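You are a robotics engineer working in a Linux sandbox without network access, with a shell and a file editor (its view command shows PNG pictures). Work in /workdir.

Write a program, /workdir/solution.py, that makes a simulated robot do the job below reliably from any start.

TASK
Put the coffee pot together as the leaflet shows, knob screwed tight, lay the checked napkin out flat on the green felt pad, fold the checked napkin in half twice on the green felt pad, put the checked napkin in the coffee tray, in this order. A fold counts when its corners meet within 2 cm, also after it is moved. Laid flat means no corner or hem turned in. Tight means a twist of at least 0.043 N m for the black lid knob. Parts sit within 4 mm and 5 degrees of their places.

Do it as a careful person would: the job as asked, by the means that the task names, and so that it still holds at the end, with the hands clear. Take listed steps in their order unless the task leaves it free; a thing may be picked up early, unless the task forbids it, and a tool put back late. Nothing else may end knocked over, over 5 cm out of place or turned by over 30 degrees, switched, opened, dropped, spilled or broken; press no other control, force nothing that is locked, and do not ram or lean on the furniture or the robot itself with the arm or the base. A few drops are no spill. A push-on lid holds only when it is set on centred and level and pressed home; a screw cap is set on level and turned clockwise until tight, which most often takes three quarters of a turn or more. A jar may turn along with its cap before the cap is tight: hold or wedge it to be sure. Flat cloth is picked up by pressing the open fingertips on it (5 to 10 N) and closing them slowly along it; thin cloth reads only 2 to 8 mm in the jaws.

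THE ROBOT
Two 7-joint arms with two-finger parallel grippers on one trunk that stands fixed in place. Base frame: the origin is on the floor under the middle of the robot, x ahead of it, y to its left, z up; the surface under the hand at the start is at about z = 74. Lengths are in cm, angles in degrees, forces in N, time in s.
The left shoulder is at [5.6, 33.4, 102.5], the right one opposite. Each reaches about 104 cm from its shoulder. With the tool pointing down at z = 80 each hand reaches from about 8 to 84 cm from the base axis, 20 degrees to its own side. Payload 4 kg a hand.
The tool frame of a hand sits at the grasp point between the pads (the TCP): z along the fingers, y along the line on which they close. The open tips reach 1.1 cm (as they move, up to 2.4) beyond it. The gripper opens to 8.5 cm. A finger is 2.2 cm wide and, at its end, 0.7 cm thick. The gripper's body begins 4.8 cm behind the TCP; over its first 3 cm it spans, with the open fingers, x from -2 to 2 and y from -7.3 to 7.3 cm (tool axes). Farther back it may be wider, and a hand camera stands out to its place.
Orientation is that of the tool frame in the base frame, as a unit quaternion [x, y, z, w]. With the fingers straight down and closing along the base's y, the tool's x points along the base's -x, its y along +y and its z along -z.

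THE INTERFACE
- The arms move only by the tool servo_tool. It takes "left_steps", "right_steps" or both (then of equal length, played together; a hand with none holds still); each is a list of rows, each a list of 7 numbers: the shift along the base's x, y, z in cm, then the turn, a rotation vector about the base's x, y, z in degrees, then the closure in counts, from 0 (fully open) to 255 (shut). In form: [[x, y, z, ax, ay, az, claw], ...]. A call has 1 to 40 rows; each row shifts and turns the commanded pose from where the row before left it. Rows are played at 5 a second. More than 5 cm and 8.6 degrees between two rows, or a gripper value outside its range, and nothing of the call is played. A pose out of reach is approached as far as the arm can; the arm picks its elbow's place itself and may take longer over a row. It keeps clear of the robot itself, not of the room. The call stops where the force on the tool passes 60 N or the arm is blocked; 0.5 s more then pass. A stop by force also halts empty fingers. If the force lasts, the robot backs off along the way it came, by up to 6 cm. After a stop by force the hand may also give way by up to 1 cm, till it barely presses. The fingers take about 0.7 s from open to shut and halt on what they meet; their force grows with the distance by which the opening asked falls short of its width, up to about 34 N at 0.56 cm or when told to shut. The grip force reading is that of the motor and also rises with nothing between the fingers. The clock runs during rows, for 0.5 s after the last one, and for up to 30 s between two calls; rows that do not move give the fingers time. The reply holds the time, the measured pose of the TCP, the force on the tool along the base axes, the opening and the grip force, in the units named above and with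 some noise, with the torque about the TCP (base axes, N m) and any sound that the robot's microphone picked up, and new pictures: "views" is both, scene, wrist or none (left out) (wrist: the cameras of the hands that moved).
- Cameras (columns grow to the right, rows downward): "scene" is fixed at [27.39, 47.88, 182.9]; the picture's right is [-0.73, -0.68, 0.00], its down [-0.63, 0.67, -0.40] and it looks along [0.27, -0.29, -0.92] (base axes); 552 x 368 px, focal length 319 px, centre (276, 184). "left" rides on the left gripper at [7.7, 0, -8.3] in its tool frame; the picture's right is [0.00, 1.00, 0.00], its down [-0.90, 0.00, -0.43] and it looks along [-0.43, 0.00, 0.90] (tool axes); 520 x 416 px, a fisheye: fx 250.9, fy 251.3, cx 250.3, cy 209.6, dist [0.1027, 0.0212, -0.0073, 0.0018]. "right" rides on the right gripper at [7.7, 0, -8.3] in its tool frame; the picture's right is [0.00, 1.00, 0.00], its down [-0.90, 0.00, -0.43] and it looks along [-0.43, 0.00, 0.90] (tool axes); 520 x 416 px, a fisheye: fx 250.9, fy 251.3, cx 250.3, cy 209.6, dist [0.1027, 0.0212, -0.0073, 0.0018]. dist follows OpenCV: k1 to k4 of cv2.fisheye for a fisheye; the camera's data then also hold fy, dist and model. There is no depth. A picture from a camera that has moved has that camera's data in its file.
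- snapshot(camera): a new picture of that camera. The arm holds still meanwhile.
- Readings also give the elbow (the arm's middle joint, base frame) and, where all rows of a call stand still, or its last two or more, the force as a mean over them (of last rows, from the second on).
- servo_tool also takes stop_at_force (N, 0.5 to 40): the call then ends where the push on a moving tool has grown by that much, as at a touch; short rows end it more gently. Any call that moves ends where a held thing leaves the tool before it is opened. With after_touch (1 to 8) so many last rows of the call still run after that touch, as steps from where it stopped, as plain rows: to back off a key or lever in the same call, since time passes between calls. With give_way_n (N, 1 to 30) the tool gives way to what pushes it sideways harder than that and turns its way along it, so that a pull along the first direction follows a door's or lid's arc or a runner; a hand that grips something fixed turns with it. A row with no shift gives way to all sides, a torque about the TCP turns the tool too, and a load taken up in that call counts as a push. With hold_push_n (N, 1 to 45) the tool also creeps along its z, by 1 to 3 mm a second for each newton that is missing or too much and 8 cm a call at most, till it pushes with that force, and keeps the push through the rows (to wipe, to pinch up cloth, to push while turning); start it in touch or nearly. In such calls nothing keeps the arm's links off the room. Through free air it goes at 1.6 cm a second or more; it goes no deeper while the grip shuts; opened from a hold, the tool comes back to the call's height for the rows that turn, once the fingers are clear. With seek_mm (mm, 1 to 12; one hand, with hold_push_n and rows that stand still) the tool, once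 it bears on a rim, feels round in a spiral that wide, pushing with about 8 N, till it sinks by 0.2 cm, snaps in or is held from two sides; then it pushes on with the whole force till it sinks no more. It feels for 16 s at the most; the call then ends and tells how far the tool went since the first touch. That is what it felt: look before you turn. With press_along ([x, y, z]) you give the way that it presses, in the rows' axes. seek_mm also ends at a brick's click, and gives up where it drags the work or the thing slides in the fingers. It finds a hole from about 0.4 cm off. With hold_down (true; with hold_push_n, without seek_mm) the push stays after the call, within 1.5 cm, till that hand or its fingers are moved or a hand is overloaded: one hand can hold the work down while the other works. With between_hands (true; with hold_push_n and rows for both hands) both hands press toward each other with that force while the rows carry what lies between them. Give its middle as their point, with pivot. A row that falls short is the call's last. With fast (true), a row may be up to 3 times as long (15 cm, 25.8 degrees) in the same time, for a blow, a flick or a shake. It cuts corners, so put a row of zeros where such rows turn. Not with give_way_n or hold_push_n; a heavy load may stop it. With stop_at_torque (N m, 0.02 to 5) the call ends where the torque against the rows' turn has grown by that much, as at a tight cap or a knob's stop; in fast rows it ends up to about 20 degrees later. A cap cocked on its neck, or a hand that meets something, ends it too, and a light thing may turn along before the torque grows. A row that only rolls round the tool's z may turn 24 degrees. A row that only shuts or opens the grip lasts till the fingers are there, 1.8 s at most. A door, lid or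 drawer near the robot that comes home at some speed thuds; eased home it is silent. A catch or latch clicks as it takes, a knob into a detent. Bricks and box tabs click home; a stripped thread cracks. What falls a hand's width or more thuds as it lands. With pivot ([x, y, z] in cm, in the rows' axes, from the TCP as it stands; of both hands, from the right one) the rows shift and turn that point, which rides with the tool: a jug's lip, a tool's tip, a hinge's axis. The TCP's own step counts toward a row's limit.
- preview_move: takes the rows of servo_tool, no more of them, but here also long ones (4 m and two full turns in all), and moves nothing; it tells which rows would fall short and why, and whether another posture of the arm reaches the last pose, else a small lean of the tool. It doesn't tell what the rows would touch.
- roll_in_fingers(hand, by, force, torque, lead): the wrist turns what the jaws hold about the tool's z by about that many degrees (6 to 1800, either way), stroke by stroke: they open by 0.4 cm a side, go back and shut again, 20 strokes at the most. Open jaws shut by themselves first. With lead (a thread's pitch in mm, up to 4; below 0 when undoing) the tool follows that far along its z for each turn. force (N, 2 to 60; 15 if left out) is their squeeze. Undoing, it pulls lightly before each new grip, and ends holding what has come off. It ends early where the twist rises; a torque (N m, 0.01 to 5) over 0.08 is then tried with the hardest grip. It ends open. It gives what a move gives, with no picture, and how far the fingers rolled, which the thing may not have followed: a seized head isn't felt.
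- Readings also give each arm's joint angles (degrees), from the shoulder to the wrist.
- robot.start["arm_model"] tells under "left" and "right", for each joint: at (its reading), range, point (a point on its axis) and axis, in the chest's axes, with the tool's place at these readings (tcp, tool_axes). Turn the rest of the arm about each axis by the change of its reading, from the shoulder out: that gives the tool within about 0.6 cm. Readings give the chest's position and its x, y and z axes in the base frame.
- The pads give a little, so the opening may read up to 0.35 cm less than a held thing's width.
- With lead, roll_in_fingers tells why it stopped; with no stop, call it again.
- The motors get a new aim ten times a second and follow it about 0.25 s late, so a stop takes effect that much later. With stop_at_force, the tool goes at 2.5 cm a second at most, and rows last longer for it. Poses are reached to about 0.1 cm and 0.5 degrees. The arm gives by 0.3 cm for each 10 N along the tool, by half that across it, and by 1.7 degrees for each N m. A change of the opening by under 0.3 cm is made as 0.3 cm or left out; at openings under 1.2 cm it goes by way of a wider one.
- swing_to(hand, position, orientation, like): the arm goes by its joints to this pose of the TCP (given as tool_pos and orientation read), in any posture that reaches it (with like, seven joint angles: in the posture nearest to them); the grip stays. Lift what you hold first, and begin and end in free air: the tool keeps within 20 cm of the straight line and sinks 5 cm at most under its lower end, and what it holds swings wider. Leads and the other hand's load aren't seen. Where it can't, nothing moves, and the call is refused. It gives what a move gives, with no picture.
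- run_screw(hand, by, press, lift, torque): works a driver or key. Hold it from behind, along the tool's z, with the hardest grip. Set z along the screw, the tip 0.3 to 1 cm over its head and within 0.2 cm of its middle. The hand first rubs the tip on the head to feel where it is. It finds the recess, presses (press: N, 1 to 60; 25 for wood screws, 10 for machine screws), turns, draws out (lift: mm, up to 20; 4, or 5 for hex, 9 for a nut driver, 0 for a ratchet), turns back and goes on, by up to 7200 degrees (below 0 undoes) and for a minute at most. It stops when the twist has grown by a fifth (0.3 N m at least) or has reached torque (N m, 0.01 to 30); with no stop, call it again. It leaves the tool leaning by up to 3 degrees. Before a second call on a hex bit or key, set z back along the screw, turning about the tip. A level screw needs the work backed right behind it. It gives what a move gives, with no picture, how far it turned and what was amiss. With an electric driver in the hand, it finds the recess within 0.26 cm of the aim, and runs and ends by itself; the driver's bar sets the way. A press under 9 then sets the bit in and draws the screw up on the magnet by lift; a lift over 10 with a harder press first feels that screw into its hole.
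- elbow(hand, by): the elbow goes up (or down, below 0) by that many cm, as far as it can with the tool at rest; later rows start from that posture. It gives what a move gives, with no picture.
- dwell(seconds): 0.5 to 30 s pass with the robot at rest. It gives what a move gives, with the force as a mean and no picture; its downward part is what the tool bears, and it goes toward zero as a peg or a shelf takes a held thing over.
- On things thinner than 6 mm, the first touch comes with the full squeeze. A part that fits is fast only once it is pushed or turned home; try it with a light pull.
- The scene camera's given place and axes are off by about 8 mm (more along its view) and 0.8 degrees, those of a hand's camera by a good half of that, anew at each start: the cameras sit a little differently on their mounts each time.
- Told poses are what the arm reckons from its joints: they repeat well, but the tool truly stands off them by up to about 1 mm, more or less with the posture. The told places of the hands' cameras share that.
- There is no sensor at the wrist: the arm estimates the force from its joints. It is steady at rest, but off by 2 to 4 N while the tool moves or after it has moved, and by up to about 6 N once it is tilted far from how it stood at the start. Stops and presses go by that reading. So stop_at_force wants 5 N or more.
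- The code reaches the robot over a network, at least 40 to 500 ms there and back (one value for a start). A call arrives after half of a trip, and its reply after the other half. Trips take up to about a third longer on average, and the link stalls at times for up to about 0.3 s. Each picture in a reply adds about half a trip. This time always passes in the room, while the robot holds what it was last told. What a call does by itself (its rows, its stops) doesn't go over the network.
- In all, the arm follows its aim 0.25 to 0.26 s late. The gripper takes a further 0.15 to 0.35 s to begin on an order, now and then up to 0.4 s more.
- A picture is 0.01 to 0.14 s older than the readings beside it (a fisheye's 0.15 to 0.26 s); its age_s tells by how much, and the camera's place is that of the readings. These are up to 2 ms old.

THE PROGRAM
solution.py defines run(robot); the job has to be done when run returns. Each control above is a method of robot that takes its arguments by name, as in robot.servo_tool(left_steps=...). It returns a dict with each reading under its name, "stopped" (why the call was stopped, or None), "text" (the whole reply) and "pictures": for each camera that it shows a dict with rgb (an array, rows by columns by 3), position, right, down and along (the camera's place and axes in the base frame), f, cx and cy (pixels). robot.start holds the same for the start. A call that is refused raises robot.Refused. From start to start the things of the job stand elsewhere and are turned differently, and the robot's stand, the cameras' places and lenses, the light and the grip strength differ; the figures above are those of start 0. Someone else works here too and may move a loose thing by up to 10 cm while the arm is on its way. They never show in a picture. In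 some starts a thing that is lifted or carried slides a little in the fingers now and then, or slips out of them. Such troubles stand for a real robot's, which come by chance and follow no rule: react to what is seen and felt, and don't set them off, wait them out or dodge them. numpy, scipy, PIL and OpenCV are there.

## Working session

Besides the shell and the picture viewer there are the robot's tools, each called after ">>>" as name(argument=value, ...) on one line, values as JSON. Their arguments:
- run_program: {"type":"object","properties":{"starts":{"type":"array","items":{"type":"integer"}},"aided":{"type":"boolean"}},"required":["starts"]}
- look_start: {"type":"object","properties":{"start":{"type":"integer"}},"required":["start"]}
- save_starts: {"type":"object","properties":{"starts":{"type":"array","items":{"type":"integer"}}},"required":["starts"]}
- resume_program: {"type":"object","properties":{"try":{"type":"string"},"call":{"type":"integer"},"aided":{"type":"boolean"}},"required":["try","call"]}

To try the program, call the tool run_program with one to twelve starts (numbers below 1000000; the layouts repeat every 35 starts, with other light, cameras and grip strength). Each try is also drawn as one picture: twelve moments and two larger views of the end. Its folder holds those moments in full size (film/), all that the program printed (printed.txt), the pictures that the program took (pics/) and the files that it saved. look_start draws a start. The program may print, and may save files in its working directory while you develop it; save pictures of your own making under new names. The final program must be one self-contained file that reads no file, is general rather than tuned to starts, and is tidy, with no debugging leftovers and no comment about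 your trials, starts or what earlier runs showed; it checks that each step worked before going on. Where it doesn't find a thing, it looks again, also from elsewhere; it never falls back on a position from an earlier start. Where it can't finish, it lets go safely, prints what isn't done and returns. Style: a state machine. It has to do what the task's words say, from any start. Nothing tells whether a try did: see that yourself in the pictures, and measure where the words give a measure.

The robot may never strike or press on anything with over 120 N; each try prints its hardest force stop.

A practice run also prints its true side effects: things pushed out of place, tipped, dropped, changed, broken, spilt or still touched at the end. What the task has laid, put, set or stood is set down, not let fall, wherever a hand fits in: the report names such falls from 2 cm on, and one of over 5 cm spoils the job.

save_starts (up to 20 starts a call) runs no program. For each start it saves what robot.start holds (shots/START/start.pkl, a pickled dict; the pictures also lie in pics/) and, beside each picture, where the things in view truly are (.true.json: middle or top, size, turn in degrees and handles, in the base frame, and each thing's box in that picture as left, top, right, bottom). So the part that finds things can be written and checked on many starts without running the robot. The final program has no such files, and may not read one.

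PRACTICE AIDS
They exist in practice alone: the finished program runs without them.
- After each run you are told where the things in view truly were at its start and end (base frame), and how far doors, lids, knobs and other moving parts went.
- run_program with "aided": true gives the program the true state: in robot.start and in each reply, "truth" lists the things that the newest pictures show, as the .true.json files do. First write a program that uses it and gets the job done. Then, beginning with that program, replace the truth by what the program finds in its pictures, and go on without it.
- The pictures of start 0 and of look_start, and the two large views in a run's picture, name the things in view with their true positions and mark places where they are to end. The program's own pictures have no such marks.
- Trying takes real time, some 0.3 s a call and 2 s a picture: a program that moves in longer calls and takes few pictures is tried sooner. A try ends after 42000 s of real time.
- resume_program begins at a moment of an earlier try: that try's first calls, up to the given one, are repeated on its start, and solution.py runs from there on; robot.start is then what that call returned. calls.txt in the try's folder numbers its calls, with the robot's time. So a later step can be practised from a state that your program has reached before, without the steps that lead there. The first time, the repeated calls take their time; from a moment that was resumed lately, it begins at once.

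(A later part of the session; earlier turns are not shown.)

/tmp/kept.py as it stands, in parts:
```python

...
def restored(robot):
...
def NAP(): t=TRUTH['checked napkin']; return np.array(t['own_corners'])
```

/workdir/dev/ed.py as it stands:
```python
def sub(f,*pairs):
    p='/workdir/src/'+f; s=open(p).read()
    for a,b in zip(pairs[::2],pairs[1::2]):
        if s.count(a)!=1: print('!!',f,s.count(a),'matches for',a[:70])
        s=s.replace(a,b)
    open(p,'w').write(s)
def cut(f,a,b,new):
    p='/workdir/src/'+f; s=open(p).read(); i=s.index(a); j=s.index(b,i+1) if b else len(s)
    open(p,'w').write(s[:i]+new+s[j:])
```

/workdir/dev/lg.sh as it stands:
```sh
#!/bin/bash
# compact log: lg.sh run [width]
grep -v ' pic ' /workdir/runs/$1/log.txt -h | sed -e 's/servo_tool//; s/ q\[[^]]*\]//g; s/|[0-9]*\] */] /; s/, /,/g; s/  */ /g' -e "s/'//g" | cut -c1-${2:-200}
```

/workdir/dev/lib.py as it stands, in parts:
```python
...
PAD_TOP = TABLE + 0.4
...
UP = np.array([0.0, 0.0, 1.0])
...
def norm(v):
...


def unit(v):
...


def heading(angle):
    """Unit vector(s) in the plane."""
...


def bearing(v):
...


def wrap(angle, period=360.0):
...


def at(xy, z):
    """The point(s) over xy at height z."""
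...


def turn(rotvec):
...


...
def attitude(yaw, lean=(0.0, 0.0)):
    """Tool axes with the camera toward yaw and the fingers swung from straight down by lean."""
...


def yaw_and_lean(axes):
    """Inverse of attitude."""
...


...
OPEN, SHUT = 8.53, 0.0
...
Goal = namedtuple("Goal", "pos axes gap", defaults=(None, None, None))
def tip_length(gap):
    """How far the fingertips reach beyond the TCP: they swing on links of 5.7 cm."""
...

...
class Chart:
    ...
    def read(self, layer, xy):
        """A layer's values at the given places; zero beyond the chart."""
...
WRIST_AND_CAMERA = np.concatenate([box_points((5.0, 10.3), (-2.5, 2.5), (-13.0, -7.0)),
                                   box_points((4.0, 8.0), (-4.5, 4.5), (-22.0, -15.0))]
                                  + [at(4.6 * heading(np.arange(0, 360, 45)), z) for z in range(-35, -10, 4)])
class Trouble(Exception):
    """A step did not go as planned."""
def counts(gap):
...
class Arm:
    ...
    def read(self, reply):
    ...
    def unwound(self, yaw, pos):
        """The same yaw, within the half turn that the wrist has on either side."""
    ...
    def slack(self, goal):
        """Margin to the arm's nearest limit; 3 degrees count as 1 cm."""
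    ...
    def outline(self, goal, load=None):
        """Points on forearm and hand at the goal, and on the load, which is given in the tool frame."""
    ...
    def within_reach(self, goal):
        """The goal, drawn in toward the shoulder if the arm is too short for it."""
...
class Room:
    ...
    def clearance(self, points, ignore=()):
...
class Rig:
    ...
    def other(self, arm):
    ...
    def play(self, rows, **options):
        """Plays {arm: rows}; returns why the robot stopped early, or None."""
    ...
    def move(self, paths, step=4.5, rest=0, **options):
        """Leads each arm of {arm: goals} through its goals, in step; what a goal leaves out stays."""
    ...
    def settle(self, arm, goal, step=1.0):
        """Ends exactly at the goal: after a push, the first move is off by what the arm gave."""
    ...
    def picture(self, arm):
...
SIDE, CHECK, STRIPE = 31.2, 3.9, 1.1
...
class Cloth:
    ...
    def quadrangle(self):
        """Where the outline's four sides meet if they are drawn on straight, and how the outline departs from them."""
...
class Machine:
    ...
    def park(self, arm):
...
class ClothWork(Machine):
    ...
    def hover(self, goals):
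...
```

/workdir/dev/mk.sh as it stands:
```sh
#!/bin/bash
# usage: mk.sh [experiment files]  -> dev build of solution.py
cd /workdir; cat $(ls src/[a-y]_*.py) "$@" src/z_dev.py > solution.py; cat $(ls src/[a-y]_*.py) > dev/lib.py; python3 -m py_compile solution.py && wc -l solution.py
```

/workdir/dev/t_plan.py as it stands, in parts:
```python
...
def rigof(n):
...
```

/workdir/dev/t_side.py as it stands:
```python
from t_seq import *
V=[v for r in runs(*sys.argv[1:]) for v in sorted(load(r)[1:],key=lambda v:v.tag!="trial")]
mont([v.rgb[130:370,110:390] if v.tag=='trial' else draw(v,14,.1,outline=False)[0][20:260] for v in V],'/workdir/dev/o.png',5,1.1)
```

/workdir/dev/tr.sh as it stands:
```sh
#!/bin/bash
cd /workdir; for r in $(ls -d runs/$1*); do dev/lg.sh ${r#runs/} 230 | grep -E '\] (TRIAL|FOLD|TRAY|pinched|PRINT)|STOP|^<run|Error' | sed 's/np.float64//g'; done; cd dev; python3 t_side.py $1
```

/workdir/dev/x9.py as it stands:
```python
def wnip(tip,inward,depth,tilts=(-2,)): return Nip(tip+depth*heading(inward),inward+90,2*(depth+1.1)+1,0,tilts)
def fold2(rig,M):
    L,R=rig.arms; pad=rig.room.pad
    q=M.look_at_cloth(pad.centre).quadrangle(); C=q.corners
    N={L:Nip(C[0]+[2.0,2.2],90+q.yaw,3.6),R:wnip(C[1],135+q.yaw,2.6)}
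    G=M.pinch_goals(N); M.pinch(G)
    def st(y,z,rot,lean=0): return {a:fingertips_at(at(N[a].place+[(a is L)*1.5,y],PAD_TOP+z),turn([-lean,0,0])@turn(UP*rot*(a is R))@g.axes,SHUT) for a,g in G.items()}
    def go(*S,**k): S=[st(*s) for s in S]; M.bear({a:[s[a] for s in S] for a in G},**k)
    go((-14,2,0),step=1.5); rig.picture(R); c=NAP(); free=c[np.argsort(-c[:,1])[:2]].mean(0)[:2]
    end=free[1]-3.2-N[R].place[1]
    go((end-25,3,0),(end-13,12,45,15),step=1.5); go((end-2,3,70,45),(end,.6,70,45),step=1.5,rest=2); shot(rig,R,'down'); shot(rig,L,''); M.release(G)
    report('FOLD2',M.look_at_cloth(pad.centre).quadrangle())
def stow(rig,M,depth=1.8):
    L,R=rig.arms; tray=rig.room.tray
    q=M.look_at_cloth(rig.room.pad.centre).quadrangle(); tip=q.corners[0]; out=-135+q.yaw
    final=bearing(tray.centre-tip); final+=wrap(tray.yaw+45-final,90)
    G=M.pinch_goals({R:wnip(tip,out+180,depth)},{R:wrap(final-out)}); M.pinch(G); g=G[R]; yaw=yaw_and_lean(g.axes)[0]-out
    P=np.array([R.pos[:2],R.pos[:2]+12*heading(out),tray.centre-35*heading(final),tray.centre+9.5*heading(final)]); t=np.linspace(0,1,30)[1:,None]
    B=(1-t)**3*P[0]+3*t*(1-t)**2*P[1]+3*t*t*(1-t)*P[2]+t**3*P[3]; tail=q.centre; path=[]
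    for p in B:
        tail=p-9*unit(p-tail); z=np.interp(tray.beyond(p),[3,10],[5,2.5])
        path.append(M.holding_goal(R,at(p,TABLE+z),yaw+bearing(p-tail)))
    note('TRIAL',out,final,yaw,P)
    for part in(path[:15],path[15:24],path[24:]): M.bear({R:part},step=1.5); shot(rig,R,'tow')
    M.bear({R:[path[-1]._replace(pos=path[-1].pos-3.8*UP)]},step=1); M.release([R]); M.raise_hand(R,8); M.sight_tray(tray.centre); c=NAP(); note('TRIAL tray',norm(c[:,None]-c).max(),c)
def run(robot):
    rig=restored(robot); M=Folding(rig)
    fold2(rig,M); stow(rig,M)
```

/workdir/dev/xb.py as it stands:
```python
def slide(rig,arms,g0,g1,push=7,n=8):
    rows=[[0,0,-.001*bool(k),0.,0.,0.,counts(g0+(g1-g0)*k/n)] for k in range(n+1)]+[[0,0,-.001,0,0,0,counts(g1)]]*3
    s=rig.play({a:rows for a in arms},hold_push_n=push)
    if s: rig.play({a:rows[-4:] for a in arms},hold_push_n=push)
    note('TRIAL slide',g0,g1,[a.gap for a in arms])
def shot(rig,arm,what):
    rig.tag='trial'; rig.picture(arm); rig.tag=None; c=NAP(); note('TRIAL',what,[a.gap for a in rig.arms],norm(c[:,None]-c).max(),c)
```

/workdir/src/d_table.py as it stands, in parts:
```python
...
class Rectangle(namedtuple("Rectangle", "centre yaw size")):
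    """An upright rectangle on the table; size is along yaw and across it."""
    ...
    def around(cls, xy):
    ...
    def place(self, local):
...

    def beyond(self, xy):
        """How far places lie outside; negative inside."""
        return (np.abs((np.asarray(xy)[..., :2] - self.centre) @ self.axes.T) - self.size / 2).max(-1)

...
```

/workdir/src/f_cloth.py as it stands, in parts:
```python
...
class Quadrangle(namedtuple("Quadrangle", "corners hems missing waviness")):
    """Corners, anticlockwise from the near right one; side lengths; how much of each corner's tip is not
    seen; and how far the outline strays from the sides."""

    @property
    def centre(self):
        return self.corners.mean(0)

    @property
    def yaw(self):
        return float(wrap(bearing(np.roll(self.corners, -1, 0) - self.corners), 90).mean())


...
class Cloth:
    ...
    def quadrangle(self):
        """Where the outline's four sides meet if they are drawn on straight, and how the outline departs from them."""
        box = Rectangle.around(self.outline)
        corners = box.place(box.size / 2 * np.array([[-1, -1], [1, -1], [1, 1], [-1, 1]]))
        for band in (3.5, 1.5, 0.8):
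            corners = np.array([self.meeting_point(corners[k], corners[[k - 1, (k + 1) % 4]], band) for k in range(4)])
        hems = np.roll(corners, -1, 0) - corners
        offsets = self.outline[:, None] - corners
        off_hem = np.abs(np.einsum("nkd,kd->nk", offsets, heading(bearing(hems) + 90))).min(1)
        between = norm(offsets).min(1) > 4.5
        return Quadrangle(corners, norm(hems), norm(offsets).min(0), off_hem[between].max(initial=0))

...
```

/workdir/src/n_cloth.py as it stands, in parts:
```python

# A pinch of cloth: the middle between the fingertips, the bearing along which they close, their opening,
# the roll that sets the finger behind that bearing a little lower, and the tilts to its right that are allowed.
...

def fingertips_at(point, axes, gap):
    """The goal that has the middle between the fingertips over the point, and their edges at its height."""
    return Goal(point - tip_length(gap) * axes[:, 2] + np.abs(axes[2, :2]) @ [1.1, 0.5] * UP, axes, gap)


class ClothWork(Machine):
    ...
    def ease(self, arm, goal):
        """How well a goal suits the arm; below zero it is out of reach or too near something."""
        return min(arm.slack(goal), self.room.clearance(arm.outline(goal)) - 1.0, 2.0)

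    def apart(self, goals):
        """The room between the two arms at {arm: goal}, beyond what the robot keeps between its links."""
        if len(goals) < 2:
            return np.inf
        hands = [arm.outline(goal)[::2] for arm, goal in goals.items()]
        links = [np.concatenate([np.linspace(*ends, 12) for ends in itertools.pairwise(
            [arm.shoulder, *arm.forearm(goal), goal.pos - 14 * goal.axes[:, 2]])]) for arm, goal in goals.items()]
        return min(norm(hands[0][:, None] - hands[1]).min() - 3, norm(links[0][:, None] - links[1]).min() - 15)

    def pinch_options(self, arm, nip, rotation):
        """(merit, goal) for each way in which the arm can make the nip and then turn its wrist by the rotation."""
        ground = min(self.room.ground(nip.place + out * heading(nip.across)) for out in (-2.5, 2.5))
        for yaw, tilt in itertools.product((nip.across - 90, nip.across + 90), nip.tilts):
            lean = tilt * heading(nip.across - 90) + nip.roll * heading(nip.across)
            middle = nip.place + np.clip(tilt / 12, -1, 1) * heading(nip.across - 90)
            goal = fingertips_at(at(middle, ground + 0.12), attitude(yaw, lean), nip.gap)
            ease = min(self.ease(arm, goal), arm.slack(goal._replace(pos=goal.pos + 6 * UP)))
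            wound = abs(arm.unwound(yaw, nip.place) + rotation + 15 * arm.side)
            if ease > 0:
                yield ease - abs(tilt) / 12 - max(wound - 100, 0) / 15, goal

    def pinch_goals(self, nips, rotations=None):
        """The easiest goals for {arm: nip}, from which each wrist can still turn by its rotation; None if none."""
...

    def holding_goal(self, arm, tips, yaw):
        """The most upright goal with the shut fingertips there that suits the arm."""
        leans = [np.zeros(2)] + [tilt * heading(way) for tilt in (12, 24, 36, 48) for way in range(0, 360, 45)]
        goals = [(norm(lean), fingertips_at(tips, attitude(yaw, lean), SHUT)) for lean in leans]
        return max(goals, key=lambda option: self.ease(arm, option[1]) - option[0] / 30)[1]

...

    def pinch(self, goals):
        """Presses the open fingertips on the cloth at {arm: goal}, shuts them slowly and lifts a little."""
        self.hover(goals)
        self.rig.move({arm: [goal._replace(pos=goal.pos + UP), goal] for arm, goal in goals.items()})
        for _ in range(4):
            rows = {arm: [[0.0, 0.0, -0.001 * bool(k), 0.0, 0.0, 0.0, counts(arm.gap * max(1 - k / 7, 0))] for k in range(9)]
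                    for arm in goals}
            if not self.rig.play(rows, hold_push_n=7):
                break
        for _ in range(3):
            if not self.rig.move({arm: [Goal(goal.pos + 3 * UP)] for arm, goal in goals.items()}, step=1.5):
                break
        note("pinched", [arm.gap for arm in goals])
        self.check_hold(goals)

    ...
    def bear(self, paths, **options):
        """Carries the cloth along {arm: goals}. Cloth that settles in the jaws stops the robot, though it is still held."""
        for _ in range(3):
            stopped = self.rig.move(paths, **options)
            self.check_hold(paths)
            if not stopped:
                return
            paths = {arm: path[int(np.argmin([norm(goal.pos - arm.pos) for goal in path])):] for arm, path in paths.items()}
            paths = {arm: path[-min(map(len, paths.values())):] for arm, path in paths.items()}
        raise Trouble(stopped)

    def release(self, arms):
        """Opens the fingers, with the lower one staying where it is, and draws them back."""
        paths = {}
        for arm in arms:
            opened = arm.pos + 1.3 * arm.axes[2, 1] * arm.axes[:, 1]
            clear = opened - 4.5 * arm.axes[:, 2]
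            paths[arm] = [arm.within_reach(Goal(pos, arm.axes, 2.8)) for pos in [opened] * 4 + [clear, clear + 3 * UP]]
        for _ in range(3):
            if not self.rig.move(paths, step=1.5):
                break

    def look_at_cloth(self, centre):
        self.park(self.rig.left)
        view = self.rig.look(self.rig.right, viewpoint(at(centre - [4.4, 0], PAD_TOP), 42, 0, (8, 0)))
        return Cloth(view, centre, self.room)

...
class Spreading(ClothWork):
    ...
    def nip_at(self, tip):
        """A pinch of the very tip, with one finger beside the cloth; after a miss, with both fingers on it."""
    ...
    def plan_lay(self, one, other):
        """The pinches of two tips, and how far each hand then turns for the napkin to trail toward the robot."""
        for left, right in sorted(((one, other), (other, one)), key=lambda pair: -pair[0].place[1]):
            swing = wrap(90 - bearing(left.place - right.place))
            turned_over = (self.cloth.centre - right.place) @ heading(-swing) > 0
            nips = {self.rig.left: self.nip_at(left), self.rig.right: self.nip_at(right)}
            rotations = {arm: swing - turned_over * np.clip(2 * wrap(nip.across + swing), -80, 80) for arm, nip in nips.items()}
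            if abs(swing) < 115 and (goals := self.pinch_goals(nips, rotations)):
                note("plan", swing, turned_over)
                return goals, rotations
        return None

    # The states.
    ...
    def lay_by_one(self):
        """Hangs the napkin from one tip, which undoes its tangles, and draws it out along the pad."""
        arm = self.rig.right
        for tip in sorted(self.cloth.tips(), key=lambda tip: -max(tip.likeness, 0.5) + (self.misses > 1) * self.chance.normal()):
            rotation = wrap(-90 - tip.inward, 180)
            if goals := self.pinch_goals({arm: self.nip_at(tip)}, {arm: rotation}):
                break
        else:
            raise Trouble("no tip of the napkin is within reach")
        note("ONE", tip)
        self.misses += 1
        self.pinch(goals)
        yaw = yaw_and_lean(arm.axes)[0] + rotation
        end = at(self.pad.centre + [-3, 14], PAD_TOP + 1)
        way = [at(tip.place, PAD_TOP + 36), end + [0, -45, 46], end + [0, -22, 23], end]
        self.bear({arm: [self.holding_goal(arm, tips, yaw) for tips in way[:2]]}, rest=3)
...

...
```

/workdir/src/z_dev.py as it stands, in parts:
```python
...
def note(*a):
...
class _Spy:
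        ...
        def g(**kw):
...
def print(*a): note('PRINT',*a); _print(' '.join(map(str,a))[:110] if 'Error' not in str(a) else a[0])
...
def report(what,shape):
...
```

>>> resume_program(try="027_start3", call=133, aided=true)

```text
start 3: the program ran to its end; ended at 439 s after 13 calls; force stops 0; side effects: checked napkin is still touched; picture: runs/041_start3/film.png
truly, at the start (base frame, cm): blue enamel pot middle [65.5, 25.6, 80.0], turned 5.0 degrees; filter chamber middle [74.2, 49.6, 78.0], turned -169.0 degrees; coffee tamper middle [51.0, 38.2, 76.7], turned -113.0 degrees; water sieve middle [55.7, 50.9, 74.9], turned -74.0 degrees; enamel lid middle [47.4, 23.9, 75.5], turned 102.0 degrees; black lid knob middle [43.2, 39.4, 75.1], turned 148.0 degrees; checked napkin middle [47.8, -29.4, 75.9], its own corners [[45.2, -19.9, 74.1], [38.5, -26.3, 74.2], [52.6, -30.5, 77.5], [50.9, -24.6, 74.7]], 19% lying open; green felt pad top [58.0, 0.3, 74.4], turned -90.0 degrees; coffee tray top [77.7, -37.0, 74.5], turned -113.0 degrees; coffee tray middle [77.7, -37.0, 75.5], turned -113.0 degrees
truly, at the end (base frame, cm): blue enamel pot middle [65.5, 25.6, 80.0], turned 5.0 degrees; filter chamber middle [74.2, 49.6, 78.0], turned -169.0 degrees; coffee tamper middle [51.0, 38.2, 76.7], turned -113.0 degrees; water sieve middle [55.7, 50.9, 74.9], turned -74.0 degrees; enamel lid middle [47.4, 23.9, 75.5], turned 102.0 degrees; black lid knob middle [43.2, 39.4, 75.1], turned 148.0 degrees; checked napkin middle [54.6, -7.7, 75.4], its own corners [[61.5, -4.3, 78.3], [60.1, -3.2, 80.3], [62.2, -0.1, 75.2], [62.1, 0.0, 75.2]], 25% lying open; green felt pad top [58.0, 0.3, 74.4], turned -90.0 degrees; coffee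 tray top [77.7, -37.0, 74.5], turned -113.0 degrees; leaflet middle [90.1, 15.5, 87.3], turned -85.0 degrees; coffee tray middle [77.7, -37.0, 75.5], turned -113.0 degrees
n.py", line 1599, in fold2
    go((end-25,3,0),(end-13,12,45,15),step=1.5); go((end-2,3,70,45),(end,.6,70,45),
```

```bash
cd /workdir && dev/tr.sh 041
```

```text
[426] pinched [0.36,0.24]
<run_path>.Trouble: the move fell short
[439] PRINT n.py",line 1599,in fold2
<run_path>.Trouble: the move fell short
```

```bash
cd /workdir && grep -E '#1[0123] ' runs/041_start3/log.txt | cut -c1-520
```

```text
[433|146]    #10 servo_tool  |l [48.56, -14.89, 88.99] F[0.6, -0.6, -1.5] T-0.18 g0.36 q[67, 38, 11, 97, 51, 22, -109] |r [60.63, -15.73, 88.81] F[0.2, -1.0, -1.9] T0.06 g0.24 q[15, 48, -20, 67, 30, 75, -40]  
[436|169]    #11 servo_tool  |l [48.8, -2.36, 78.66] F[2.1, -1.0, -0.9] T0.16 g0.36 q[72, 67, 51, 134, 24, -74, -107] |r [60.57, -3.9, 79.73] F[-2.3, -0.7, -0.6] T0.28 g0.24 q[43, 90, -9, 1, 45, 116, -10]  
[438|179]    #12 servo_tool  |l [48.6, -2.54, 78.8] F[2.8, -1.8, -1.4] T0.09 g0.36 q[72, 66, 51, 134, 24, -75, -107] |r [60.5, -3.88, 79.62] F[-2.6, -0.3, -0.9] T0.33 g0.24 q[43, 88, -10, 6, 44, 114, -12]  
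[439|187]    #13 servo_tool  |l [48.62, -2.5, 78.78] F[1.7, -1.9, -0.2] T0.19 g0.36 q[72, 66, 51, 134, 24, -73, -107] |r [60.5, -3.77, 79.55] F[-0.8, -1.0, -0.9] T0.12 g0.24 q[43, 90, -9, 3, 44, 115, -10]  
```

```bash
cd /workdir/dev && cat > /tmp/e.py <<'E'
from ed import *
cut('n_cloth.py','    def pinch_options','    def holding_goal','''    def pinch_options(self, arm, nip, sequel):
        """(merit, path) for each way in which the arm can make the nip and go on to the goals sequel(arm, goal)."""
        ground = min(self.room.ground(nip.place + out * heading(nip.across)) for out in (-2.5, 2.5))
        for yaw, tilt in itertools.product((nip.across - 90, nip.across + 90), nip.tilts):
            lean = tilt * heading(nip.across - 90) + nip.roll * heading(nip.across)
            middle = nip.place + np.clip(tilt / 12, -1, 1) * heading(nip.across - 90)
            goal = fingertips_at(at(middle, ground + 0.12), attitude(yaw, lean), nip.gap)
            path = [goal, *sequel(arm, goal)]
            ease = min(arm.slack(goal._replace(pos=goal.pos + 6 * UP)), *(self.ease(arm, each) for each in path))
            wound = abs(arm.unwound(yaw, nip.place) + nip.rotation + 15 * arm.side)
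            if ease > 0:
                yield ease - abs(tilt) / 12 - max(wound - 100, 0) / 15, path

    def plan_pinch(self, nips, sequel=lambda arm, goal: []):
        """The easiest Plan that begins with the pinches {arm: nip}; None if there is none."""
        best = None
        choices = itertools.product(*(self.pinch_options(arm, nip, sequel) for arm, nip in nips.items()))
        for merits, paths in sorted((tuple(zip(*choice)) for choice in choices), key=lambda choice: -sum(choice[0])):
            if best and sum(merits) + 4 < best.merit:
                break
            room = min(4, *(self.apart(dict(zip(nips, goals))) for goals in zip(*paths)))
            if room > 0 and (not best or sum(merits) + room > best.merit):
                best = Plan(sum(merits) + room, *({arm: path[part] for arm, path in zip(nips, paths)} for part in (0, slice(1, None))))
        return best

''')
cut('n_cloth.py','# A pinch of cloth','def fingertips_at','''# A pinch of cloth: the middle between the fingertips, the bearing along which they close, their opening, the roll
# that sets the finger behind that bearing a little lower, how far the wrist is to turn afterward, and the tilts
# toward the right of that bearing that are allowed.
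Nip = namedtuple("Nip", "place across gap roll rotation tilts", defaults=(0.0, 0.0, (0, 12, -12, 24, -24, 36, -36)))

# For each arm, the goal at which it pinches and the goals that follow.
Plan = namedtuple("Plan", "merit pinches paths")


''')
sub('n_cloth.py','''            rotations = {arm: swing - turned_over * np.clip(2 * wrap(nip.across + swing), -80, 80) for arm, nip in nips.items()}
            if abs(swing) < 115 and (goals := self.pinch_goals(nips, rotations)):
                note("plan", swing, turned_over)
                return goals, rotations
''','''            rotations = {arm: swing - turned_over * np.clip(2 * wrap(nip.across + swing), -80, 80) for arm, nip in nips.items()}
            nips = {arm: nip._replace(rotation=rotations[arm]) for arm, nip in nips.items()}
            if abs(swing) < 115 and (plan := self.plan_pinch(nips)):
                note("plan", swing, turned_over)
                return plan.pinches, rotations
''','''if goals := self.pinch_goals({arm: self.nip_at(tip)}, {arm: rotation}):''','''if plan := self.plan_pinch({arm: self.nip_at(tip)._replace(rotation=rotation)}):''',
'''        self.misses += 1
        self.pinch(goals)
        yaw = ''','''        self.misses += 1
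        self.pinch(plan.pinches)
        yaw = ''',
'''return min(arm.slack(goal), self.room.clearance(arm.outline(goal)) - 1.0, 2.0)''','''camera = (goal.pos + WRIST_AND_CAMERA @ goal.axes.T)[:, 2].min() - PAD_TOP
        return min(arm.slack(goal), self.room.clearance(arm.outline(goal)) - 1.0, camera - 1.0, 2.0)''',
'.min() - 3, norm(links','.min() - 2.3, norm(links')
open('/workdir/src/o_fold.py','w').write('''

def corner_nip(tip, inward, depth, **options):
    """A pinch with one finger on either side of a corner: it pushes all layers together by their edges."""
    return Nip(tip + depth * heading(inward), inward + 90, 2 * depth + 3.2, **options)


class Folding(ClothWork):
    """Halves the napkin to a strip that points away from the robot, and turns the strip's far half onto the near one."""

    duty = "folding the napkin twice"

    def plan_halving(self, shape, strip, near):
        """Pinched up by the middles of its near and far hems, the napkin hangs doubled, and is laid down as the strip."""
        def sequel(arm, goal):
            axes = turn((strip.yaw - shape.yaw) * UP) @ goal.axes
            out = (goal.pos + tip_length(goal.gap) * goal.axes[:, 2] - at(shape.centre, 0))[:2] @ heading(shape.yaw)
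            return [fingertips_at(at(strip.place([out, aside]), PAD_TOP + height), axes, SHUT)
                    for aside, height in ((8.2, 17), (7.7, 14.5), (-6.3, 0.6))]

        middles = {near: shape.corners[[3, 0]].mean(0), self.rig.other(near): shape.corners[1:3].mean(0)}
        return self.plan_pinch({arm: Nip(middle + 1.9 * unit(shape.centre - middle), shape.yaw + 90, 3.6)
                                for arm, middle in middles.items()}, sequel)

    def plan_turning(self, corners, rotation=65, lean=35):
        """The left hand takes the strip by its two far corners, the right one by the end of its fold."""
        def sequel(arm, goal):
            start = (goal.pos + tip_length(goal.gap) * goal.axes[:, 2])[:2]
            return [fingertips_at(at(start - back * heading(yaw), PAD_TOP + height),
                                  turn(share * lean * at(heading(yaw - 90), 0)) @ turn(share * nips[arm].rotation * UP) @ goal.axes, SHUT)
                    for back, height, share in ((1.5, 3, 0), (13.5, 12, 0.5), (25, 3, 1), (27, 0.6, 1))]

        yaw = bearing(corners[2] - corners[3])
        nips = {self.rig.left: corner_nip(corners[2], yaw - 135, 2.6, rotation=rotation, tilts=(-2, -10)),
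                self.rig.right: Nip(corners[1] + 3.0 * heading(yaw + 137), yaw, 3.6, tilts=(-24, -36, -44))}
        return self.plan_pinch(nips, sequel)
''')
sub('d_table.py','''    def beyond(self''','''    @property
    def corners(self):
        return self.place(self.size / 2 * np.array([[-1, -1], [1, -1], [1, 1], [-1, 1]]))

    def beyond(self''')
sub('f_cloth.py','''        box = Rectangle.around(self.outline)
        corners = box.place(box.size / 2 * np.array([[-1, -1], [1, -1], [1, 1], [-1, 1]]))
''','''        corners = Rectangle.around(self.outline).corners
''')
E
PYTHONPATH=. python3 /tmp/e.py; ./mk.sh; cat > /tmp/t.py <<'E'
from t_plan import *
import time
seen=set()
for n in range(20):
    rig=rigof(n); M=Folding(rig); L,R=rig.arms; p=rig.room.pad.centre
    if tuple(p) in seen: continue
    seen.add(tuple(p)); sh=Quadrangle(Rectangle(p+[0,-.7],0,np.array([31.2,31.2])).corners,0,0,0); print(n,p); t=time.time()
    for yaw in(-15,0,15,30):
        row=''
        for y in(-9,-5,-1,3,7):
            st=Rectangle(p+[0,y],yaw,np.array([31.2,15.6])); st=st._replace(centre=st.centre+[p[0]-18.7-st.corners[:,0].min(),0])
            if rig.room.pad.beyond(st.corners).max()>-.5: row+=' '*20; continue
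            P=[M.plan_halving(sh,st,L),M.plan_halving(sh,st,R),M.plan_turning(st.corners)]
            row+=' |'+''.join(f'{a.merit:6.1f}' if a else '     -' for a in P)
        print(f'{yaw:4}',row)
print(time.time()-t)
E
PYTHONPATH=. python3 /tmp/t.py | sed 's/  */ /g'
```

```text
1617 solution.pyTraceback (most recent call last):
  File "/tmp/t.py", line 1, in <module>
    from t_plan import *
  File "/workdir/dev/t_plan.py", line 1, in <module>
    from ld import *
  File "/workdir/dev/ld.py", line 4, in <module>
    from lib import *
  File "/workdir/dev/lib.py", line 11, in <module>
    import cv2
ModuleNotFoundError: No module named 'cv2'
```

```bash
cd /workdir/dev && cp /tmp/t.py t_p2.py && python3 t_p2.py | sed 's/  */ /g'
```

```text
0 [58. 15.3]
 -15 | -3.6 - - | - - - | - - - | - - -
 0 | 0.8 - 1.0 | -4.0 - -0.6 | - - - | - - - | - - -
 15 | -6.6 2.0 - | -7.3 2.0 - | - - - | - - -
 30 | - 3.3 - | - 2.4 - 
2 [63. 10.3]
 -15 | - - -1.3 | - - 0.2 | - - 0.4 | - - -0.0
 0 | -2.0 -0.5 -0.6 | -4.2 -2.2 0.7 | -6.0 - 0.8 | - - -0.6 | - - -2.7
 15 | - -2.1 - | - 3.0 - | - 2.1 - | - - -
 30 | - -2.1 - | - -2.1 - 
3 [58. 0.3]
 -15 | 4.0 - - | 3.4 - -0.8 | 1.6 - -0.5 | -1.8 - -0.9
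 0 | 2.4 0.7 - | 4.0 1.5 - | 3.0 1.3 - | 3.0 0.2 - | 1.6 - -
 15 | - -1.1 0.7 | - 1.8 0.7 | -0.1 2.8 0.5 | - - -
 30 | - 2.1 - | - -4.0 - 
5 [63. 5.3]
 -15 | - - - | - - -1.6 | - - -0.1 | - - 0.2
 0 | 3.0 -3.3 - | 2.3 -0.9 -1.2 | 1.0 -1.4 1.1 | -0.0 - 1.1 | - - -
 15 | - -2.1 - | - -2.1 - | - 2.9 - | - - -
 30 | - -3.3 - | - - - 
6 [58. 5.3]
 -15 | 3.1 - -0.4 | 0.8 - -0.6 | -2.2 - -1.5 | - - -
 0 | 4.0 1.8 - | 2.7 0.6 - | 3.0 -1.1 -0.1 | 0.5 - -0.2 | - - -3.9
 15 | -2.4 2.2 0.7 | -1.4 2.9 0.7 | -3.2 2.9 - | - - -
 30 | - 2.9 - | - 1.1 - 
8 [58. -4.7]
 -15 | 5.0 - - | 4.1 - - | 3.6 - -2.0 | 2.3 - 0.1
 0 | 0.0 -5.5 - | 2.0 -0.0 - | 3.8 1.3 - | 3.3 0.7 - | 3.0 0.2 -
 15 | - -2.1 0.4 | - -1.8 0.7 | - 0.6 0.7 | -0.7 1.6 -0.0
 30 | - -0.6 - | - 1.0 - 
19 [58. 10.3]
 -15 | -1.8 - -0.6 | -2.9 - -2.1 | - - - | - - -
 0 | 2.1 0.4 - | 2.2 -2.6 0.7 | -3.3 - -0.6 | - - -1.9 | - - -
 15 | -4.9 3.1 0.7 | -6.5 2.3 - | -6.7 3.5 - | - -0.7 -
 30 | - 3.1 - | - 3.1 - 
9.238750219345093
```

```bash
cd /workdir/dev && cat > /tmp/e.py <<'E'
import sys; sys.path.insert(0,'/workdir/dev')
from ed import *
cut('n_cloth.py','    def release','    def look_at_cloth','''    def release(self, arms, onward=np.zeros(2)):
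        """Opens the fingers, with the lower one staying where it is, sweeps them onward and draws them back."""
        paths = {}
        for arm in arms:
            opened = arm.pos + 1.3 * arm.axes[2, 1] * arm.axes[:, 1]
            swept = opened + at(onward, 0)
            clear = swept - 4.5 * arm.axes[:, 2]
            paths[arm] = [arm.within_reach(Goal(pos, arm.axes, 2.8)) for pos in [opened] * 3 + [swept, clear, clear + 3 * UP]]
        for _ in range(3):
            if not self.rig.move(paths, step=1.5):
                break

''')
sub('n_cloth.py','''            if not stopped:
                return
''','''            if not stopped:
                return
            if max(norm(arm.force) for arm in paths) > 12:
                break
''')
open('/workdir/src/o_fold.py','a').write('''
    def strips(self):
        """The places at the near side of the pad where the strip may be laid."""
        for yaw, aside in itertools.product((0, 8, -8, 15, -15), (-9, -5, -1, 3, 7)):
            strip = Rectangle(np.array([0.0, aside]), yaw, np.array([SIDE, SIDE / 2]))
            strip = strip._replace(centre=self.pad.place(strip.centre - [18.2 + strip.corners[:, 0].min(), 0]))
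            if self.pad.beyond(strip.corners).max() < -0.5:
                yield strip

    # The states.

    def begin(self):
        return self.fold_once

    def fold_once(self):
        shape = self.look_at_cloth(self.pad.centre).quadrangle()
        options = [(plan.merit + later.merit, plan, strip) for strip in self.strips() if (later := self.plan_turning(strip.corners))
                   for near in self.rig.arms if (plan := self.plan_halving(shape, strip, near))]
        if not options:
            raise Trouble("the napkin's middle is out of reach")
        _, plan, strip = max(options, key=lambda option: option[0])
        note("TRIAL", strip, [yaw_and_lean(g.axes) for g in plan.pinches.values()], [a.name for a in plan.pinches])
        self.pinch(plan.pinches)
        self.bear({arm: path[:1] for arm, path in plan.paths.items()}, step=2, rest=4)
        self.bear({arm: path[1:] for arm, path in plan.paths.items()}, step=2)
        self.release(plan.paths, 3 * heading(strip.yaw - 90))
        return self.fold_twice

    def fold_twice(self):
        shape = self.look_at_cloth(self.pad.centre).quadrangle()
        report("FOLD1", shape)
        plan = self.plan_turning(shape.corners)
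        note("TRIAL", [yaw_and_lean(g.axes) for g in plan.pinches.values()])
        self.pinch(plan.pinches)
        self.bear({arm: path[:2] for arm, path in plan.paths.items()}, step=1.5)
        shot(self.rig, self.rig.left, "half"); shot(self.rig, self.rig.right, "")
        self.bear({arm: path[2:] for arm, path in plan.paths.items()}, step=1.5, rest=2)
        shot(self.rig, self.rig.left, "down")
        self.release(plan.paths)
        report("FOLD2", self.look_at_cloth(self.pad.centre).quadrangle())
        return None
''')
s=open('x9.py').read()
s=s[s.index('def stow'):s.index('def run')].replace("tip=q.corners[0]; out=-135+q.yaw","tip=q.corners[1]; out=-45+q.yaw").replace("M.pinch_goals({R:wnip(tip,out+180,depth)},{R:wrap(final-out)})","M.plan_pinch({R:corner_nip(tip,out+180,depth,rotation=wrap(final-out),tilts=(-2,-12,-24))}).pinches")
open('x9.py','w').write(s+'''def run(robot):
    rig=restored(robot); M=Folding(rig)
    M.fold_once(); M.fold_twice(); stow(rig,M)
''')
E
python3 /tmp/e.py; ./res.sh 027_start3 dev/xb.py dev/x9.py
```

```text
1693 solution.py
```

>>> resume_program(try="027_start3", call=121, aided=true)

```text
start 3: the program ran to its end; ended at 436 s after 24 calls; force stops 0; side effects: none; picture: runs/042_start3/film.png
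truly, at the start (base frame, cm): blue enamel pot middle [65.5, 25.6, 80.0], turned 5.0 degrees; filter chamber middle [74.2, 49.6, 78.0], turned -169.0 degrees; coffee tamper middle [51.0, 38.2, 76.7], turned -113.0 degrees; water sieve middle [55.7, 50.9, 74.9], turned -74.0 degrees; enamel lid middle [47.4, 23.9, 75.5], turned 102.0 degrees; black lid knob middle [43.2, 39.4, 75.1], turned 148.0 degrees; checked napkin middle [47.8, -29.4, 75.9], its own corners [[45.2, -19.9, 74.1], [38.5, -26.3, 74.2], [52.6, -30.5, 77.5], [50.9, -24.6, 74.7]], 19% lying open; green felt pad top [58.0, 0.3, 74.4], turned -90.0 degrees; coffee tray top [77.7, -37.0, 74.5], turned -113.0 degrees; coffee tray middle [77.7, -37.0, 75.5], turned -113.0 degrees
truly, at the end (base frame, cm): blue enamel pot middle [65.5, 25.6, 80.0], turned 5.0 degrees; filter chamber middle [74.2, 49.6, 78.0], turned -169.0 degrees; coffee tamper middle [51.0, 38.2, 76.7], turned -113.0 degrees; water sieve middle [55.7, 50.9, 74.9], turned -74.0 degrees; enamel lid middle [47.4, 23.9, 75.5], turned 102.0 degrees; black lid knob middle [43.2, 39.4, 75.1], turned 148.0 degrees; checked napkin middle [48.8, 2.9, 75.0], its own corners [[42.4, 11.2, 74.9], [52.6, -3.4, 76.3], [43.6, 9.9, 78.6], [43.5, 12.2, 74.5]], 25% lying open; green felt pad top [58.0, 0.3, 74.4], turned -90.0 degrees; coffee tray top [77.7, -37.0, 74.5], turned -113.0 degrees
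~~~~~~~~~~~~~~~~~~^^^^^^^^^^^^^^^^^
  File "solution.py", line 1346, in look_at_cloth
    self.park(self.rig.l
```

```bash
cd /workdir; dev/tr.sh 042
```

```text
[364] TRIAL Rectangle(centre=array([56.32711044, 3.32424329]),yaw=-8,size=array([31.2,15.6])) [(-1.2455763462153298,array([23.994329 ,-0.5217047])),(-1.2455763462153298,array([23.994329 ,-0.5217047]))] [left,right]
[386] pinched [0.2,0.2]
[404] FOLD1 gaps [0.95 1.45] hems [31.8 16.33 32.17 16.08] miss [0.24 0.12 0.55 0.95] 0.40 [[41.8 12.3 74.8] [72.8 7.6 74.5] [73.3 8.4 74.6] [43.2 12.5 74.5]]
[404] TRIAL [(37.14879500726397,array([1.59413985,1.20777404])),(-97.85120499273603,array([ 3.27842269,23.77502775]))]
[425] pinched [0.2,0.36]
[428] TRIAL half [0.2,0.32] 21.70 [[42.7 11.3 75. ] [58.5 -3.4 77.3] [58.6 10.2 86.7] [44.2 12.1 74.5]]
[428] TRIAL [0.2,0.32] 21.99 [[42.7 11.3 75. ] [58.8 -3.5 77.3] [58.5 10.2 86.6] [44.2 12.1 74.5]]
[433] TRIAL down [0.2,0.36] 18.05 [[42.4 11.2 74.9] [52.4 -3.3 76.6] [44.8 12. 75.2] [43.4 12.2 74.5]]
<run_path>.Trouble: no clear way for the left hand
[436] PRINT ~~~~~~~~~~~~~~~~~~^^^^^^^^^^^^^^^^^
<run_path>.Trouble: no clear way for the left hand
```

View /workdir/dev/o.png

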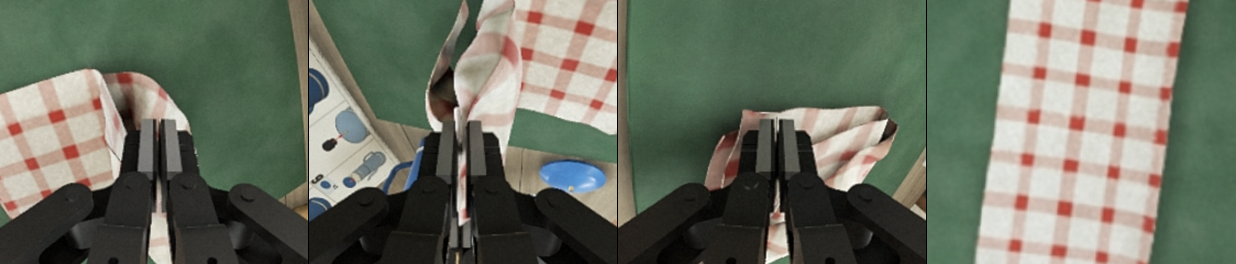

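```bash
cd /workdir && grep -E '#1[3-6] ' runs/042_start3/log.txt | cut -c1-250
```

```text
[404|532]    #13 pic 1 right look<look_at_cloth<fold_twice<run
[409|536]    #14 servo_tool  |r [69.23, -4.84, 82.9] F[0.4, 0.2, 0.3] T0.01 g3.55 q[11, 58, -8, 59, -18, 55, -103]  
[413|539]    #15 servo_tool  |l [71.57, 7.4, 81.65] F[0.0, 0.7, 0.4] T-0.09 g8.52 q[22, 68, 2, 33, -1, 78, -58]  
[414|541]    #16 servo_tool  |l [71.56, 7.45, 75.71] F[0.8, 0.0, 1.7] T0.18 g8.52 q[23, 71, 2, 36, -1, 71, -58] |r [69.25, -4.82, 77.07] F[0.4, -0.3, 1.9] T0.04 g3.55 q[10, 62, -9, 61, -19, 50, -100]  
```

```bash
cd /workdir && grep -nE '^ *13[2-5]' runs/042_start3/calls.txt | cut -c1-80; cat > dev/x7.py <<'E'
def trial(M,arm,tip,inward,depth,gap,ids,push=7,across=90,n=5):
    rig=M.rig
    def pr(w):
        rig.tag='trial'; rig.picture(arm); rig.tag=None; c=NAP()[ids]-at(tip,PAD_TOP); note('TRIAL',w,arm.gap,c@turn(UP*inward))
    G=M.plan_pinch({arm:Nip(tip+depth*heading(inward),inward+across,gap,tilts=(0,))}).pinches; g=G[arm]; M.hover(G)
    rig.move({arm:[g._replace(pos=g.pos+UP),g._replace(pos=g.pos-.1*UP)]}); pr('set')
    for a,b in itertools.pairwise(np.linspace(gap,0,4)): slide(rig,[arm],a,b,push,n); pr('')
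    rig.settle(arm,Goal(arm.pos+9*UP+at(5*heading(inward),0))); pr('LIFTED')
    rig.move({arm:[Goal(g.pos+1.6*UP)]},step=1); M.release([arm])
def run(robot):
    rig=restored(robot); M=Folding(rig); L,R=rig.arms
    for arm,k,inward,depth,gap,ids in((L,2,-135,2.6,8.4,[1,2]),(L,3,-45,3.7,5.2,[0,3])):
        q=M.look_at_cloth(rig.room.pad.centre).quadrangle(); M.park(R)
        trial(M,arm,q.corners[k],inward+q.yaw,depth,gap,ids)
E
sed -i "/note('TRIAL slide'/d" dev/xb.py; dev/res.sh 027_start3 dev/xb.py dev/x7.py
```

```text
132:132 400.6 s servo_tool
133:133 403.5 s servo_tool
134:134 403.8 s snapshot
135:135 408.6 s servo_tool
1690 solution.py
```

>>> resume_program(try="042_start3", call=133, aided=true)

```text
start 3: the program ran to its end; ended at 479 s after 36 calls; force stops 0; side effects: none; picture: runs/043_start3/film.png
truly, at the start (base frame, cm): blue enamel pot middle [65.5, 25.6, 80.0], turned 5.0 degrees; filter chamber middle [74.2, 49.6, 78.0], turned -169.0 degrees; coffee tamper middle [51.0, 38.2, 76.7], turned -113.0 degrees; water sieve middle [55.7, 50.9, 74.9], turned -74.0 degrees; enamel lid middle [47.4, 23.9, 75.5], turned 102.0 degrees; black lid knob middle [43.2, 39.4, 75.1], turned 148.0 degrees; checked napkin middle [47.8, -29.4, 75.9], its own corners [[45.2, -19.9, 74.1], [38.5, -26.3, 74.2], [52.6, -30.5, 77.5], [50.9, -24.6, 74.7]], 19% lying open; green felt pad top [58.0, 0.3, 74.4], turned -90.0 degrees; coffee tray top [77.7, -37.0, 74.5], turned -113.0 degrees; coffee tray middle [77.7, -37.0, 75.5], turned -113.0 degrees
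truly, at the end (base frame, cm): blue enamel pot middle [65.5, 25.6, 80.0], turned 5.0 degrees; filter chamber middle [74.2, 49.6, 78.0], turned -169.0 degrees; coffee tamper middle [51.0, 38.2, 76.7], turned -113.0 degrees; water sieve middle [55.7, 50.9, 74.9], turned -74.0 degrees; enamel lid middle [47.4, 23.9, 75.5], turned 102.0 degrees; black lid knob middle [43.2, 39.4, 75.1], turned 148.0 degrees; checked napkin middle [56.3, 3.8, 74.9], its own corners [[42.0, 11.4, 75.8], [72.0, 9.0, 74.5], [72.3, 9.4, 74.7], [42.1, 11.9, 75.4]], 46% lying open; green felt pad top [58.0, 0.3, 74.4], turned -90.0 degrees; coffee tray top [77.7, -37.0, 74.5], turned -113.0 degrees; coffee tray middle [77.7, -37.0, 75.5], turned -113.0 degrees; leaflet middle [90.1, 15.5, 87.3], turned -85.0 degrees
```

```bash
cd /workdir; dev/tr.sh 043
```

```text
[415] TRIAL set 8.52 [[1.45 0.65 0.1 ] [0.57 0.31 0.2 ]]
[418] #7 {hold_push_n: 7} |l [71.5,7.41,76.16] F[0.6,2.2,-0.3] T-0.2 g6.65 STOP stopped in row 4 (left hand): the held thing left the tool; the commanded pose is now the stopped in row 4 (left hand): the held thing left the tool; 
[420] TRIAL 5.71 [[1.27 0.41 0.4 ] [0.75 0.05 0.6 ]]
[424] TRIAL 2.57 [[1.39 0.07 0.3 ] [1.11 0.03 1.1 ]]
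[428] TRIAL 0.20 [[ 1.83 -0.01 0. ] [ 0.97 0.01 1.2 ]]
[433] TRIAL LIFTED 0.20 [[ 6.89 0.05 9. ] [ 5.97 -0. 10.3 ]]
[456] TRIAL set 5.24 [[ 0.84 -0.54 0.5 ] [ 1. 0.48 0.1 ]]
[460] TRIAL 3.40 [[ 1.94 -0.76 1.6 ] [ 1.71 -0.07 1.1 ]]
[463] TRIAL 1.68 [[ 2.18 -0.94 1.5 ] [ 2.08 -0.74 1.5 ]]
[467] TRIAL 0.27 [[1.83 0.08 1.7 ] [1.82 0.22 1.7 ]]
[472] TRIAL LIFTED 0.27 [[ 6.89 0.09 10.5 ] [ 6.82 0.15 10.6 ]]
```

View /workdir/dev/o.png

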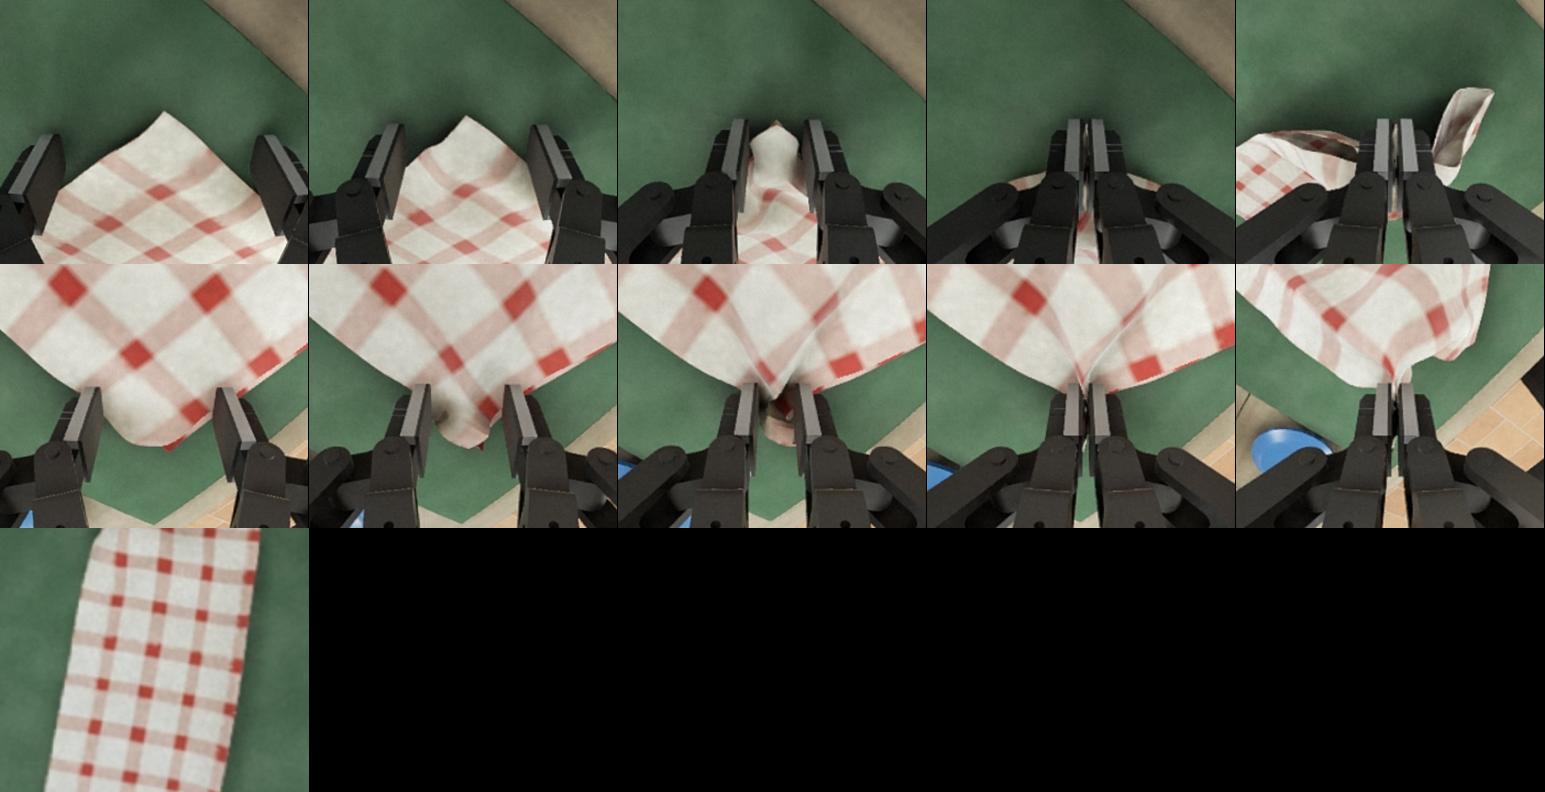

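```bash
cd /workdir/dev && cat > /tmp/e.py <<'E'
import sys; sys.path.insert(0,'/workdir/dev')
from ed import *
sub('n_cloth.py','''        for _ in range(4):
            rows = {arm: [[0.0, 0.0, -0.001 * bool(k), 0.0, 0.0, 0.0, counts(arm.gap * max(1 - k / 7, 0))] for k in range(9)]
                    for arm in goals}
            if not self.rig.play(rows, hold_push_n=7):
                break
''','''        for stage in reversed(range(stages)):
            for _ in range(4):
                rows = {arm: [[0.0, 0.0, -0.001 * bool(k), 0.0, 0.0, 0.0,
                               counts(np.interp(k, [0, 6], [arm.gap, goal.gap * stage / stages]))] for k in range(9)]
                        for arm, goal in goals.items()}
                if not self.rig.play(rows, hold_push_n=7):
                    break
''','def pinch(self, goals):','def pinch(self, goals, stages=1):')
cut('o_fold.py','def corner_nip','class Folding','''def corner_nip(tip, inward, **options):
    """A pinch across a corner, with a finger on each of its two edges: it gathers all the layers there."""
    return Nip(tip + 3.7 * heading(inward), inward + 90, 5.2, **options)


''')
sub('o_fold.py','yaw - 135, 2.6, rotation=rotation, tilts=(-2, -10)','yaw - 135, rotation=rotation, tilts=(0,)',
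'rotation=65, lean=35','rotation=65, lean=20',
'(25, 3, 1), (27, 0.6, 1)','(24, 3, 1), (26, 0.6, 1)',
'''        self.pinch(plan.pinches)
        self.bear({arm: path[:2]''','''        self.pinch(plan.pinches, 3)
        self.bear({arm: path[:2]''',
'''        report("FOLD2", self.look_at_cloth(self.pad.centre).quadrangle())
        return None
''','''        self.rig.move({arm: [path[1]] for arm, path in plan.paths.items()})
        return self.sweep

    def sweep(self):
        """Strokes the turned hem, which stays standing, down flat."""
        arm = self.rig.right
        shape = self.look_at_cloth(self.pad.centre).quadrangle()
        report("FOLD2", shape)
        yaw = bearing(shape.corners[2] - shape.corners[3])
        path = [fingertips_at(at(shape.corners[3] + inside * heading(yaw) + 7.5 * heading(yaw - 90), PAD_TOP + height), attitude(yaw), OPEN)
                for inside, height in ((11.5, 0.5), (-2.5, 0.5), (-3, 5))]
        self.hover({arm: path[0]})
        self.rig.move({arm: path}, step=1.0)
        report("FOLD2", self.look_at_cloth(self.pad.centre).quadrangle())
''')
E
python3 /tmp/e.py; sed -i 's/out+180,depth,rot/out+180,rot/; s/(-2,-12,-24)/(0,-12,-24)/; s/M.pinch(G)/M.pinch(G,3)/; s/M.fold_once(); M.fold_twice();/M.fold_twice(); M.sweep();/' x9.py; ./res.sh 027_start3 dev/xb.py dev/x9.py
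```

```text
1706 solution.py
```

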